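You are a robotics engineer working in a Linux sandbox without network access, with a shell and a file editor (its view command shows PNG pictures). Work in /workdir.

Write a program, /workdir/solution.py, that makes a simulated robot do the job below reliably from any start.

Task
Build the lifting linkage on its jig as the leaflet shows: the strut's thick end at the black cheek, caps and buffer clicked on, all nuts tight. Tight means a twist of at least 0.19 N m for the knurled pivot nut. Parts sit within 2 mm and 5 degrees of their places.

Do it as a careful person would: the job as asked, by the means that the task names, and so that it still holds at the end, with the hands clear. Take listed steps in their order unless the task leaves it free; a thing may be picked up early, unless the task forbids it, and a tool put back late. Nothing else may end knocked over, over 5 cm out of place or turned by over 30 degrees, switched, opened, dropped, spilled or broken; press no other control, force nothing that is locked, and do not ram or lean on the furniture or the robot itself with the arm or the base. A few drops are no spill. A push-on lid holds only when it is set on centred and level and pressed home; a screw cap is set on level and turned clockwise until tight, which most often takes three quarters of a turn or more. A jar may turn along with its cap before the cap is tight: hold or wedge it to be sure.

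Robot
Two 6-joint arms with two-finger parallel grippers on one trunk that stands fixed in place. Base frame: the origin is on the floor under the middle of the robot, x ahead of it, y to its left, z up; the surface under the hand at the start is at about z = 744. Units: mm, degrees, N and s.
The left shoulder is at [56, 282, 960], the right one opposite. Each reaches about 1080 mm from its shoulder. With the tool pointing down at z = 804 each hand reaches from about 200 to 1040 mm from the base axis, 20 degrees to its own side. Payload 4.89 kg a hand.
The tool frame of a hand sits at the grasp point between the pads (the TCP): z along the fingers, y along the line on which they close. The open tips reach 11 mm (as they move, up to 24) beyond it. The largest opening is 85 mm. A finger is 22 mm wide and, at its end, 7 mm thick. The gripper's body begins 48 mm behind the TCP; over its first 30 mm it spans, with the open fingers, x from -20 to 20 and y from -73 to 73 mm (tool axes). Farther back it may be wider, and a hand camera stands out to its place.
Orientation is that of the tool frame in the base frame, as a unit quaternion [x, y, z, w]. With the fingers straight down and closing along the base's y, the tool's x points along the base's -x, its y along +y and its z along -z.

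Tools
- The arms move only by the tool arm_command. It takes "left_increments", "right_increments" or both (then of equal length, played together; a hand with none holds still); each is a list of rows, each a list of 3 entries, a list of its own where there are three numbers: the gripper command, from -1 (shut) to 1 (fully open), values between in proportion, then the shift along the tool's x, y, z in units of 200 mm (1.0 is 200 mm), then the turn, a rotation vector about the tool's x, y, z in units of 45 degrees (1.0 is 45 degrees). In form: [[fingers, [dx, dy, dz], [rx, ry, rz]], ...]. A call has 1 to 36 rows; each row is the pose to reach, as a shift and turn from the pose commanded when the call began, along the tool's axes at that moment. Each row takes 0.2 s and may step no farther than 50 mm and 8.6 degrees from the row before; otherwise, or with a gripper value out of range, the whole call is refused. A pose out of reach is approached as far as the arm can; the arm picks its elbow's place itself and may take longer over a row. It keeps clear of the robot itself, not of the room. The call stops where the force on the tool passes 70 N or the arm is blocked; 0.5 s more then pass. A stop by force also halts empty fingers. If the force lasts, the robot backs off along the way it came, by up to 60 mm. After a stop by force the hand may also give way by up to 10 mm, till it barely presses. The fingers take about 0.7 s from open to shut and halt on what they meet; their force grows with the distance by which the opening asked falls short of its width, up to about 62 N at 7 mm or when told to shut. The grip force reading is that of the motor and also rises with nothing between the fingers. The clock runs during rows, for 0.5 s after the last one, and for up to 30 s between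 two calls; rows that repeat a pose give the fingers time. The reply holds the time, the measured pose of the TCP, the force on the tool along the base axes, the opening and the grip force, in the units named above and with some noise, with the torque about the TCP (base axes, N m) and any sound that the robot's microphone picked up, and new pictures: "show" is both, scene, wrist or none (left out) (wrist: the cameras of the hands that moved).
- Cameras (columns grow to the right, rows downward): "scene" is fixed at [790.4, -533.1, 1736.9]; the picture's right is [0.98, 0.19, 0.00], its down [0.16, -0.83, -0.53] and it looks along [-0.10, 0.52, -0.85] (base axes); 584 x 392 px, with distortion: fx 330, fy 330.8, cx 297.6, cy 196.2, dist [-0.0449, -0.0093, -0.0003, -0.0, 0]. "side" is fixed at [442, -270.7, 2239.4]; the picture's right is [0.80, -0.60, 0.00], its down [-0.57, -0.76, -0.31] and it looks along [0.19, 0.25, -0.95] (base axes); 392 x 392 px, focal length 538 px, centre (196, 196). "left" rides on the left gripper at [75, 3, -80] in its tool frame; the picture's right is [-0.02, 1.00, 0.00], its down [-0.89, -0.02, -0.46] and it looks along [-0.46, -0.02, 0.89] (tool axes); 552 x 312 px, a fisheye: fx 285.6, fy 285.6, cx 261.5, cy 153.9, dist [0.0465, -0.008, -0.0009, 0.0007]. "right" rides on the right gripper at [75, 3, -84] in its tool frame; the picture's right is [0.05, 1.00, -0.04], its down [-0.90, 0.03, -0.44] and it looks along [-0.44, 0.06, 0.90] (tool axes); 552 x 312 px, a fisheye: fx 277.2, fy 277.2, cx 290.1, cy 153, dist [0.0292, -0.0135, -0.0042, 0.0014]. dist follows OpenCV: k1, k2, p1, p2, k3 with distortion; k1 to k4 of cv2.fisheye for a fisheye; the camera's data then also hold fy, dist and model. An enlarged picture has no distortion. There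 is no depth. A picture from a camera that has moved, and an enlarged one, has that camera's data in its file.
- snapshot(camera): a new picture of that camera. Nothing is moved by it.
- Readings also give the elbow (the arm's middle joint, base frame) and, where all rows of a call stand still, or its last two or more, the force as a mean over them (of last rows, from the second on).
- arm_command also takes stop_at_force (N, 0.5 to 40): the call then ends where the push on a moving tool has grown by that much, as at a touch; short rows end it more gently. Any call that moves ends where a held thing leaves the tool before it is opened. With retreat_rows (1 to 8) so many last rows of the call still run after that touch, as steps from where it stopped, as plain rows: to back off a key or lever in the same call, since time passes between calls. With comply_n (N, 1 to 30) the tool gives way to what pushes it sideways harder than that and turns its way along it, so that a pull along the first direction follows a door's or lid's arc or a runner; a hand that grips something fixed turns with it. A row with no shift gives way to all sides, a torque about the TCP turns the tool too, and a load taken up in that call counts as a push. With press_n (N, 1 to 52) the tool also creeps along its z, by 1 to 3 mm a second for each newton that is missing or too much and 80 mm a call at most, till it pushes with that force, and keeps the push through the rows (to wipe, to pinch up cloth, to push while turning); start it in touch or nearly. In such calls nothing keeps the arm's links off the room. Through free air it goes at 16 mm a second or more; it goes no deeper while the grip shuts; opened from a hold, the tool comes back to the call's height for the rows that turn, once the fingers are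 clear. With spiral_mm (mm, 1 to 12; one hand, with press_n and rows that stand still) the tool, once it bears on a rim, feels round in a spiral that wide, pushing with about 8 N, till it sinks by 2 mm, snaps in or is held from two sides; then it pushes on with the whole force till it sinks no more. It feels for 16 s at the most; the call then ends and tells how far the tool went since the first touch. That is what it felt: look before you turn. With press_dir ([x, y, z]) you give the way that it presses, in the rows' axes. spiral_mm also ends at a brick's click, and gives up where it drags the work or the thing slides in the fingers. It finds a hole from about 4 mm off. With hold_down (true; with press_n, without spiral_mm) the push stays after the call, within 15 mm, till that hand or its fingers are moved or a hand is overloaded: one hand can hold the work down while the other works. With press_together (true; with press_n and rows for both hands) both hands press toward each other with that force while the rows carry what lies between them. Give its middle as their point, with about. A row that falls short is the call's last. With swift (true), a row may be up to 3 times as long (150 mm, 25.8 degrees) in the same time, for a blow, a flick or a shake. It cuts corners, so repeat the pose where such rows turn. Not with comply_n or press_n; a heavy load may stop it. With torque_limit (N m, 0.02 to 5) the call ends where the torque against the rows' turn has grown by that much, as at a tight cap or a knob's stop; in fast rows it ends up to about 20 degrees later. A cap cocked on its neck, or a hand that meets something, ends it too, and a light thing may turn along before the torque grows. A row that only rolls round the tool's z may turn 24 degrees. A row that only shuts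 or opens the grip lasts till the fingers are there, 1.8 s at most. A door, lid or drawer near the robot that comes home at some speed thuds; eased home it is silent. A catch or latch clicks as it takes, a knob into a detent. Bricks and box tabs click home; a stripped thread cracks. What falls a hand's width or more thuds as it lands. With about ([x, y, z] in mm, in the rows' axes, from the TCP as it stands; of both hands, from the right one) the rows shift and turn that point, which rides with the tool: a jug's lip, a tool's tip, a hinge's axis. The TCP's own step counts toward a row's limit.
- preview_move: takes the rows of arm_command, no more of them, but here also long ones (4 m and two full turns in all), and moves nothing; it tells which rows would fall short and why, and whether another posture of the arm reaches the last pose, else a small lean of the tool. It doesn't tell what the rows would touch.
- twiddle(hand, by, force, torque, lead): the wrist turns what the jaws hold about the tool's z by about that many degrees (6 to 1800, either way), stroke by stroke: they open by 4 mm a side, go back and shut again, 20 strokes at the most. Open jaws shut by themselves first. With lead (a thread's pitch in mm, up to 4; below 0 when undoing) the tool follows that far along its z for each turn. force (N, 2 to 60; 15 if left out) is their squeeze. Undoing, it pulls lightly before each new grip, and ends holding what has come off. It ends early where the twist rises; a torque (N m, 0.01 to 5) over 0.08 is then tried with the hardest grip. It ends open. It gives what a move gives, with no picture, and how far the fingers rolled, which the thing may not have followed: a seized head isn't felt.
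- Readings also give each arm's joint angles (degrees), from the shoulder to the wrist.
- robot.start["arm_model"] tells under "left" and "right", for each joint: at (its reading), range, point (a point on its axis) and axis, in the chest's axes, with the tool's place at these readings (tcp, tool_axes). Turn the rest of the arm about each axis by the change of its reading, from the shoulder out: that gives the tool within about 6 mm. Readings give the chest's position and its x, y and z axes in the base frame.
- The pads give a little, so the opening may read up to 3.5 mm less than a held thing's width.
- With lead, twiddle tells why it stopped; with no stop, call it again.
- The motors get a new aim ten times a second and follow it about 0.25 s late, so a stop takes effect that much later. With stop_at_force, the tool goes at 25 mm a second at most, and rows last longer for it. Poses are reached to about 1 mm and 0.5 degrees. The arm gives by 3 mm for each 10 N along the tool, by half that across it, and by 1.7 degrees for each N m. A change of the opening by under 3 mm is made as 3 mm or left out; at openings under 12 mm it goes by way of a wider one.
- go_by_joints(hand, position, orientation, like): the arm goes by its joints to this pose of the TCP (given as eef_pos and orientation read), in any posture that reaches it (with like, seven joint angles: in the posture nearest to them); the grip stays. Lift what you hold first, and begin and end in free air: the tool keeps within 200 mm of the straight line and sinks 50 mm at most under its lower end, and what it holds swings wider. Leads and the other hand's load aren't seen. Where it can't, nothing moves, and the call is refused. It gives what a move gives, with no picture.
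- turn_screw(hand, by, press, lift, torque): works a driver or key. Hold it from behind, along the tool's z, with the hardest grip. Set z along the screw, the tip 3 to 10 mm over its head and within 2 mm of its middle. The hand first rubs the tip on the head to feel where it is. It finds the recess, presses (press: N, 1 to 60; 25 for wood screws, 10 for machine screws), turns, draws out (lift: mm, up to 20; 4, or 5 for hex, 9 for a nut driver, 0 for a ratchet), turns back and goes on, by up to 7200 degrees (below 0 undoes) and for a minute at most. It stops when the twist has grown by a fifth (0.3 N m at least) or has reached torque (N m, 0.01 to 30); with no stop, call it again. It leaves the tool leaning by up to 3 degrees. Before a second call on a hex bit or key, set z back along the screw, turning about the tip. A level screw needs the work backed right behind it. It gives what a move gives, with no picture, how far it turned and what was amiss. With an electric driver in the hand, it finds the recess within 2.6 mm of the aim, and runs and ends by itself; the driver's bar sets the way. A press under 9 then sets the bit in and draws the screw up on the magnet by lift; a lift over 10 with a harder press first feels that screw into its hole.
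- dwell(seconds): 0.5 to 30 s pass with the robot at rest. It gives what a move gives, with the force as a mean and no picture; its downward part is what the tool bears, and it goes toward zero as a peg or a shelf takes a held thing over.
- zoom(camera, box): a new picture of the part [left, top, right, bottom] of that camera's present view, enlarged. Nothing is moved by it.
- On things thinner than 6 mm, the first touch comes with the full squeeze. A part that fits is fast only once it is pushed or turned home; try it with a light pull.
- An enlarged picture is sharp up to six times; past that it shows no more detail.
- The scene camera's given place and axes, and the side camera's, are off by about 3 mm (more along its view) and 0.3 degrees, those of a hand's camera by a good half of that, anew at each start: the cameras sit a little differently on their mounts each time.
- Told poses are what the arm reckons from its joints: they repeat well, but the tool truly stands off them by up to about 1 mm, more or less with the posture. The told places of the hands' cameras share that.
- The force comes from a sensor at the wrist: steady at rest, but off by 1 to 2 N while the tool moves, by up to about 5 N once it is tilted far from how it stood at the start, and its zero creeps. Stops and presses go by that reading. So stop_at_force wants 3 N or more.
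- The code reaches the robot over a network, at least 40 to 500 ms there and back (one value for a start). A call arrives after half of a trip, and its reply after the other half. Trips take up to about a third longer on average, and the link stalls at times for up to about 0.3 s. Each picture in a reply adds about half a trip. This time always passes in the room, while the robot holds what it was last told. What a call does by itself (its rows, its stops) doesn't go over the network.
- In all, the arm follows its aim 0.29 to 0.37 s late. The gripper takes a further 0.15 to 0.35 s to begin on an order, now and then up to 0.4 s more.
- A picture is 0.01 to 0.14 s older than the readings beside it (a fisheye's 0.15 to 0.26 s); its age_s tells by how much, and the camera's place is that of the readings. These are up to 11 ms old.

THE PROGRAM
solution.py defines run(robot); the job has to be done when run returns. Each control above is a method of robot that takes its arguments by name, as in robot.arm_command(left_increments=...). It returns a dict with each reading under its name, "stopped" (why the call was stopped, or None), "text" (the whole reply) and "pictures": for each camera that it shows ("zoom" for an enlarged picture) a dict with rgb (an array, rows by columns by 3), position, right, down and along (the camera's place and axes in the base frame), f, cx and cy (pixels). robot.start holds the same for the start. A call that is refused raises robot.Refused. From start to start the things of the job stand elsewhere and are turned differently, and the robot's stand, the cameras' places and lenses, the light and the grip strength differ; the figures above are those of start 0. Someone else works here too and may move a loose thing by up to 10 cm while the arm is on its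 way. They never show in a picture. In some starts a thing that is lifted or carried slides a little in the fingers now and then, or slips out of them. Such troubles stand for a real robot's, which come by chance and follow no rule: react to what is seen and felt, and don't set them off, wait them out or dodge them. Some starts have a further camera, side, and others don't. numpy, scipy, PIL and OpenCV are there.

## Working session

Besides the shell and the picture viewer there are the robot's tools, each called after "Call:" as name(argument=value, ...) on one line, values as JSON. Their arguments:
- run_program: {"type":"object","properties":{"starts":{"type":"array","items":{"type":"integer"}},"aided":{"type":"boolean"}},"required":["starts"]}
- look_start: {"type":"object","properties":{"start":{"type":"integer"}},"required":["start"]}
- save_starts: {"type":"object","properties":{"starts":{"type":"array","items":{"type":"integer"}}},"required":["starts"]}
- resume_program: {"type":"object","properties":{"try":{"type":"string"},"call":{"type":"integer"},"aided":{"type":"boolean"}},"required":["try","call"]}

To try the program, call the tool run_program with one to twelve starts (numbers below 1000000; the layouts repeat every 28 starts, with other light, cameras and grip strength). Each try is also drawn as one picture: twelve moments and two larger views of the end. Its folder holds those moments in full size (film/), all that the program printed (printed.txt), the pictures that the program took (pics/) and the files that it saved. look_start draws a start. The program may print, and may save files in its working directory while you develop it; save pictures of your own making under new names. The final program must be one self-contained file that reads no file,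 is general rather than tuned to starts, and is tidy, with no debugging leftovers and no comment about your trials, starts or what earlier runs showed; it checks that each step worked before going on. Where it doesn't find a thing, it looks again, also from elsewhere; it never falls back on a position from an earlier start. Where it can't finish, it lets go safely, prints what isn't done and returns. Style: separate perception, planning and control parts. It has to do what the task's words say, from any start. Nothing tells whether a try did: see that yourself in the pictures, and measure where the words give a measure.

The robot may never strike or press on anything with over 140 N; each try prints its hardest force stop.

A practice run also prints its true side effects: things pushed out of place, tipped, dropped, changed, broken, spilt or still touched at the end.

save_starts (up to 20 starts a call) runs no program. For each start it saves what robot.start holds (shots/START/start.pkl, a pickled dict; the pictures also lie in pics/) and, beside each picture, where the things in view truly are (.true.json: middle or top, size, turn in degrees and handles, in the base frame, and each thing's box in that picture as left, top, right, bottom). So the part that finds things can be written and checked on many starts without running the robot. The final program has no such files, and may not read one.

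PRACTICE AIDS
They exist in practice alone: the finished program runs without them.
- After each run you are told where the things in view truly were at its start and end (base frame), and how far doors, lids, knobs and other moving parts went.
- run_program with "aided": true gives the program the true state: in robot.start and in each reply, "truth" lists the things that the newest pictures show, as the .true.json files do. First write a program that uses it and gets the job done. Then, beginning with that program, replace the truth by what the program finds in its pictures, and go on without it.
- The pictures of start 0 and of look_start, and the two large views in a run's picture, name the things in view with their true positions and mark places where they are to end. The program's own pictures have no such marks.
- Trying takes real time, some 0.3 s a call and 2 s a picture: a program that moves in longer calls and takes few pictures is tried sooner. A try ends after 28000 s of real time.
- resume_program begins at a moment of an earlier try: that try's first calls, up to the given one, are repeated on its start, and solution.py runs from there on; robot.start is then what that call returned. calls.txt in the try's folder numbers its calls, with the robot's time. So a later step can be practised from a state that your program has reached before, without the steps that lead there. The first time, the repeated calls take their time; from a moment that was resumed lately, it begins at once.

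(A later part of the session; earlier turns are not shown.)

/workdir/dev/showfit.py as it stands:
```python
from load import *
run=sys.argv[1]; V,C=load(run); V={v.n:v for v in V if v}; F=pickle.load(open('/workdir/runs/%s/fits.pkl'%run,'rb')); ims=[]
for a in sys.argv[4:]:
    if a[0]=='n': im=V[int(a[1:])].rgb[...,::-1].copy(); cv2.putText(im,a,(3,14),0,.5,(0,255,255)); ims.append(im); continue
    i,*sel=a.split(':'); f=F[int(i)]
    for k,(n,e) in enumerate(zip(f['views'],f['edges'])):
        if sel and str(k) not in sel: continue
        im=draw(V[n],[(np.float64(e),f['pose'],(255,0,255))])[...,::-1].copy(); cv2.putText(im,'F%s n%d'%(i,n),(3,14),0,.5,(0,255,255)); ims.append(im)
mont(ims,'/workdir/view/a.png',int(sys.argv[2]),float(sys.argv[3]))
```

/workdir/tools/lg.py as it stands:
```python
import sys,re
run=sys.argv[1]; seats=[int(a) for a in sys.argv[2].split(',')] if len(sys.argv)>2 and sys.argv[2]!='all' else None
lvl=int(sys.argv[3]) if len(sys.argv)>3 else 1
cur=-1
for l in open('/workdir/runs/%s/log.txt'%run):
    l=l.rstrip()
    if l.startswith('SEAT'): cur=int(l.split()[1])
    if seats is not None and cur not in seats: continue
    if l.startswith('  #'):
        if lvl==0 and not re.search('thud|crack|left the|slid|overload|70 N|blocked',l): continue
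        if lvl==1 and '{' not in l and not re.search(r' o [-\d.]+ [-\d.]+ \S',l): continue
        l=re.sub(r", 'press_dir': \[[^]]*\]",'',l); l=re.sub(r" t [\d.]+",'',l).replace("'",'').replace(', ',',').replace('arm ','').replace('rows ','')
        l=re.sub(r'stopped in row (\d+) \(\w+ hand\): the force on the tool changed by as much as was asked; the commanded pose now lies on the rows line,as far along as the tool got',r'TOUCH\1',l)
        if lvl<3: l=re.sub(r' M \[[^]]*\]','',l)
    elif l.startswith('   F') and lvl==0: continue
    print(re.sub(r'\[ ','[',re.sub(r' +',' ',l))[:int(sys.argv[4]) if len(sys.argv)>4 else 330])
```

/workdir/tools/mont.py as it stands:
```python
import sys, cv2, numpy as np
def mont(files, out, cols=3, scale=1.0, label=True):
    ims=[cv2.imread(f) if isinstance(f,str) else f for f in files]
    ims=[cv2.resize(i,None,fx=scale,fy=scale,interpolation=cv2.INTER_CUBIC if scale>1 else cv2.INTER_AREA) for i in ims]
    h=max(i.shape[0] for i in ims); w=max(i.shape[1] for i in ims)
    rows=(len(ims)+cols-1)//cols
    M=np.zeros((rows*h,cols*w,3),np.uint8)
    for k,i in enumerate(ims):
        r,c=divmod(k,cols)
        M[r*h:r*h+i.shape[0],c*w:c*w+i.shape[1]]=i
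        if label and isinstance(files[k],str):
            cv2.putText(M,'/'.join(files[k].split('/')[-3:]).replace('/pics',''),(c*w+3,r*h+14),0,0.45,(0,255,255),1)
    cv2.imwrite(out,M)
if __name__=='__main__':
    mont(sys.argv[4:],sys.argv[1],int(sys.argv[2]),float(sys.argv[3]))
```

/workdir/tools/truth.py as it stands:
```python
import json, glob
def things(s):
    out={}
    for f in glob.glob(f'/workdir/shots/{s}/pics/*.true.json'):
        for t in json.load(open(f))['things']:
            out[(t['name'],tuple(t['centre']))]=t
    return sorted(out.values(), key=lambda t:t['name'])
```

```bash
cd /workdir/dev; python3 showfit.py 018_start11 4 0.55 65 68 73 76 79 82 n216 n187; cp ../view/a.png ../view/b.png; python3 showfit.py 018_start16 3 0.7 n98 n100 22; cd ..; python3 tools/lg.py 018_start16 1 1 130 | tail -26 | grep -v "gap\|check_hold"
```

```text
 F23 locate sup 0.35 n 375 [-3.44 -0.68 -0.54] [-0.42 0.31 -0.25]
 F24 locate sup 0.36 n 343 [-0.36 0.01 0.2 ] [-0. 0. 0.]
TROUBLE Trouble ('the pinned head cheek is not where it was seen',)
 LEG right pinned head cheek last cost 5.0 w 56 [860. -109. 747.] [-6. -0. 5.] -> [859.4 -162.2 743.4] [0. -0. 3.]
 F25 locate sup 0.56 n 377 [-0.62 -0.21 0.39] [-1.18 -0.28 0.15]
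 F26 locate sup 0.58 n 364 [0. 0.05 0.1 ] [-0. 0. 0.]
 F27 locate sup 0.70 n 699 [0.25 -0.01 0.02] [-0.8 0.02 -0.06]
 F28 locate sup 0.73 n 308 [0.01 0.06 0.04] [-0. -0. 0.]
 #173 r 6 {stop_at_force: 6.0} r2 p [858.9,-105.7,768.3] F [0.5,-0.7,-0.2] o 62.6 0.1
 F35 locate_jig sup 0.99 n 75 [-0.24 0.05 -0. ] [0. -0. -0.01]
 #184 r 3 {stop_at_force: 8.0} r2 p [859.8,-161.4,770.0] F [0.1,-0.5,-2.6] o 56.0 43.6 stopped in row 3 (right hand): the force on
 #185 r 8 {press_n: 15.0} r3 p [859.7,-161.7,764.6] F [-5.9,-0.1,12.4] o 56.0 43.6
 #186 r 4 {press_n: 2.0} r2 p [859.7,-161.8,764.6] F [-0.1,-0.6,-2.2] o 56.0 43.4
 F36 locate_jig sup 0.98 n 72 [-0.01 0.01 -0. ] [0. -0. 0.]
 F37 looks_seated sup 0.73 n 359 [0.05 0.14 -0.18] [0.01 -0.11 -0. ]
```

View /workdir/view/b.png

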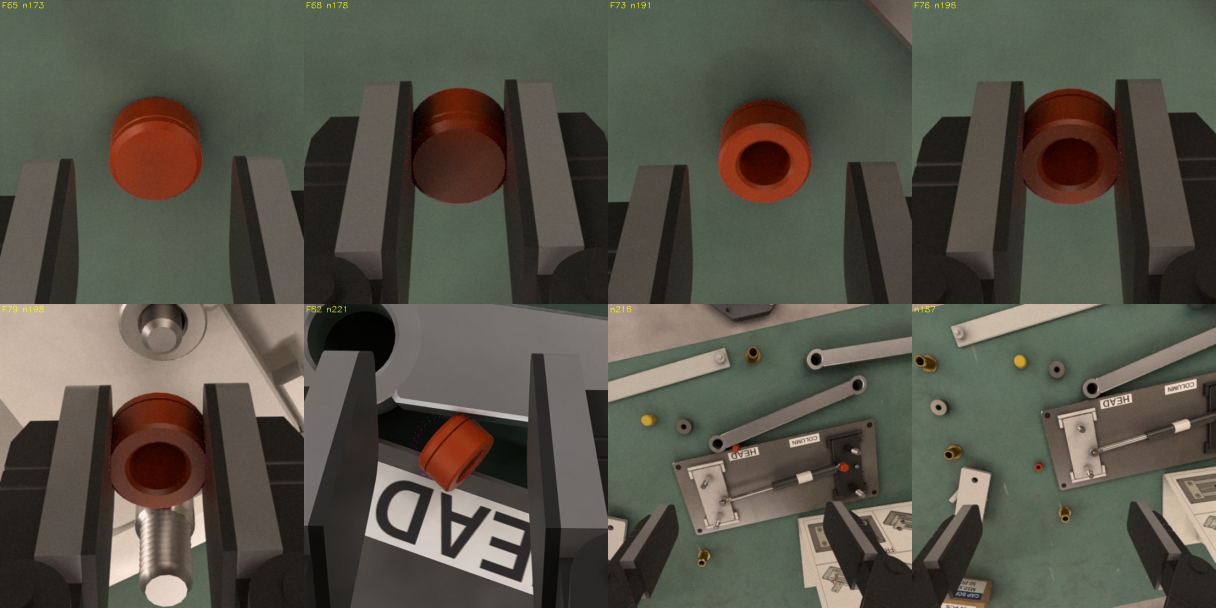

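View /workdir/view/a.png

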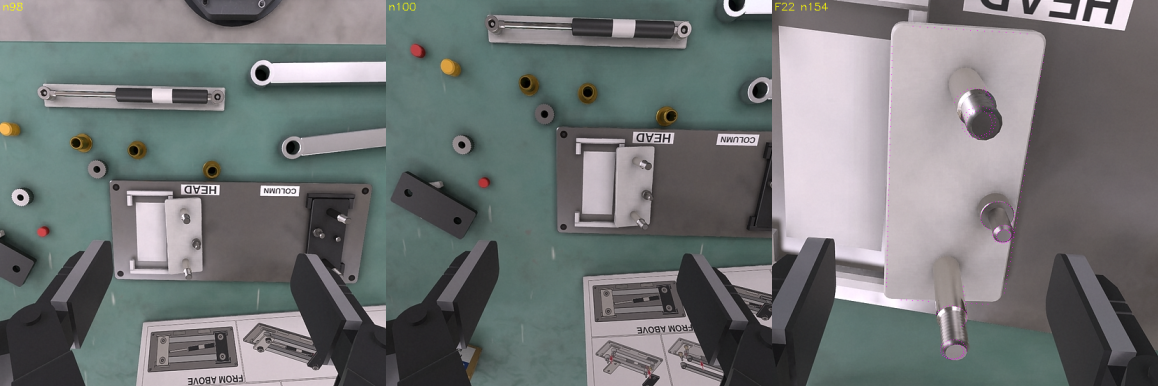

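```bash
cd /workdir
cat dev/load.py; cat dev/t4.py | head -30; python3 - <<'E'
import cv2,glob,numpy as np
ims=[]
for n in list(range(0,20))+list(range(28,48)):
    f=glob.glob(f'/workdir/shots/{n}/pics/*scene.png')[0]
    ims.append(cv2.resize(cv2.imread(f)[60:330,130:430],(150,135),interpolation=cv2.INTER_AREA))
cv2.imwrite('/workdir/view/a.png',np.vstack([np.hstack(ims[i:i+8]) for i in range(0,40,8)]))
E
```

```text
import sys,glob,pickle,json,time
sys.path[:0]=['/workdir/dev','/workdir/tools']
from sol import *
from mont import mont
from truth import things
np.set_printoptions(suppress=True, precision=2, linewidth=200)
class Cam(HandCamera):
    def __init__(s,told): s.told_mount=s.mount=told; s.white=np.full(3,230.)
def load(run):
    if not run.startswith('/'): run='/workdir/runs/'+run
    P=pickle.load(open(run+'/pics.pkl','rb')); files=sorted(glob.glob(run+'/pics/*_zoom.json'),key=lambda f:int(f.split('/')[-1].split('_')[0]))
    J=[(json.load(open(f)),f) for f in files]
    cams={}; V=[]; k=0
    for p in P:
        pic=dict(p['picture'])
        for kk in range(k,len(J)):
            if np.allclose(J[kk][0]['position'],pic['position']) and np.allclose(J[kk][0]['along'],pic['along']): break
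        else: V.append(None); continue
        k=kk+1
        pic['rgb']=cv2.imread(J[kk][1][:-4]+'png')[...,::-1].copy()
        c=cams.setdefault(p['cam'],Cam(p['told'])); c.mount=p['mount']
        v=View(pic,c,p['opening']); v.n=p['n']; v.file=J[kk][1][:-4]+'png'; V.append(v)
    return V,list(cams.values())
def save(name,rgb): cv2.imwrite('/workdir/view/'+name+'.png',np.uint8(np.clip(rgb,0,255))[...,::-1])
def draw(view,items,img=None,scale=1):
    img=cv2.resize(view.rgb,None,fx=scale,fy=scale,interpolation=cv2.INTER_CUBIC) if img is None else img
    for edges,pose,col in items:
        for u,v in (view.project(view.edge_points(edges_at(pose,edges)))+.5)*scale-.5:
            if 0<=u<img.shape[1]-1 and 0<=v<img.shape[0]-1: img[int(round(v)),int(round(u))]=col
    return img
from t3 import *
cv2.setNumThreads(1)
for s in map(int,sys.argv[1:]):
    V,C,js=prepared(s); T=things(s)
    for c,j in zip(C,js): balance_white(c,[v for v in V[12:] if v.camera is c],j)
    S=Survey(V[:12]); z=np.mean([j[2,3] for j in js])-10; t=time.process_time(); out=[]
    for k in KINDS:
        F=S.find(k,[z]); row=[]
        for f in F[:k.count+2]:
            d=min([(norm(place_of(f.pose)[:2]-t_['centre'][:2]),(heading(f.pose)-t_['yaw']+90)%360-90) for t_ in T if t_['name']==k.name] or [(99,0)])
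            row.append('%d%s'%(f.support*100,('*'+('' if k.is_round else '(%d)'%round(d[1]))) if d[0]<4 else ''))
        out.append(k.name.split()[0][:3]+':'+','.join(row))
    print(s,'%.0fs'%(time.process_time()-t),' '.join(out),flush=True)
```

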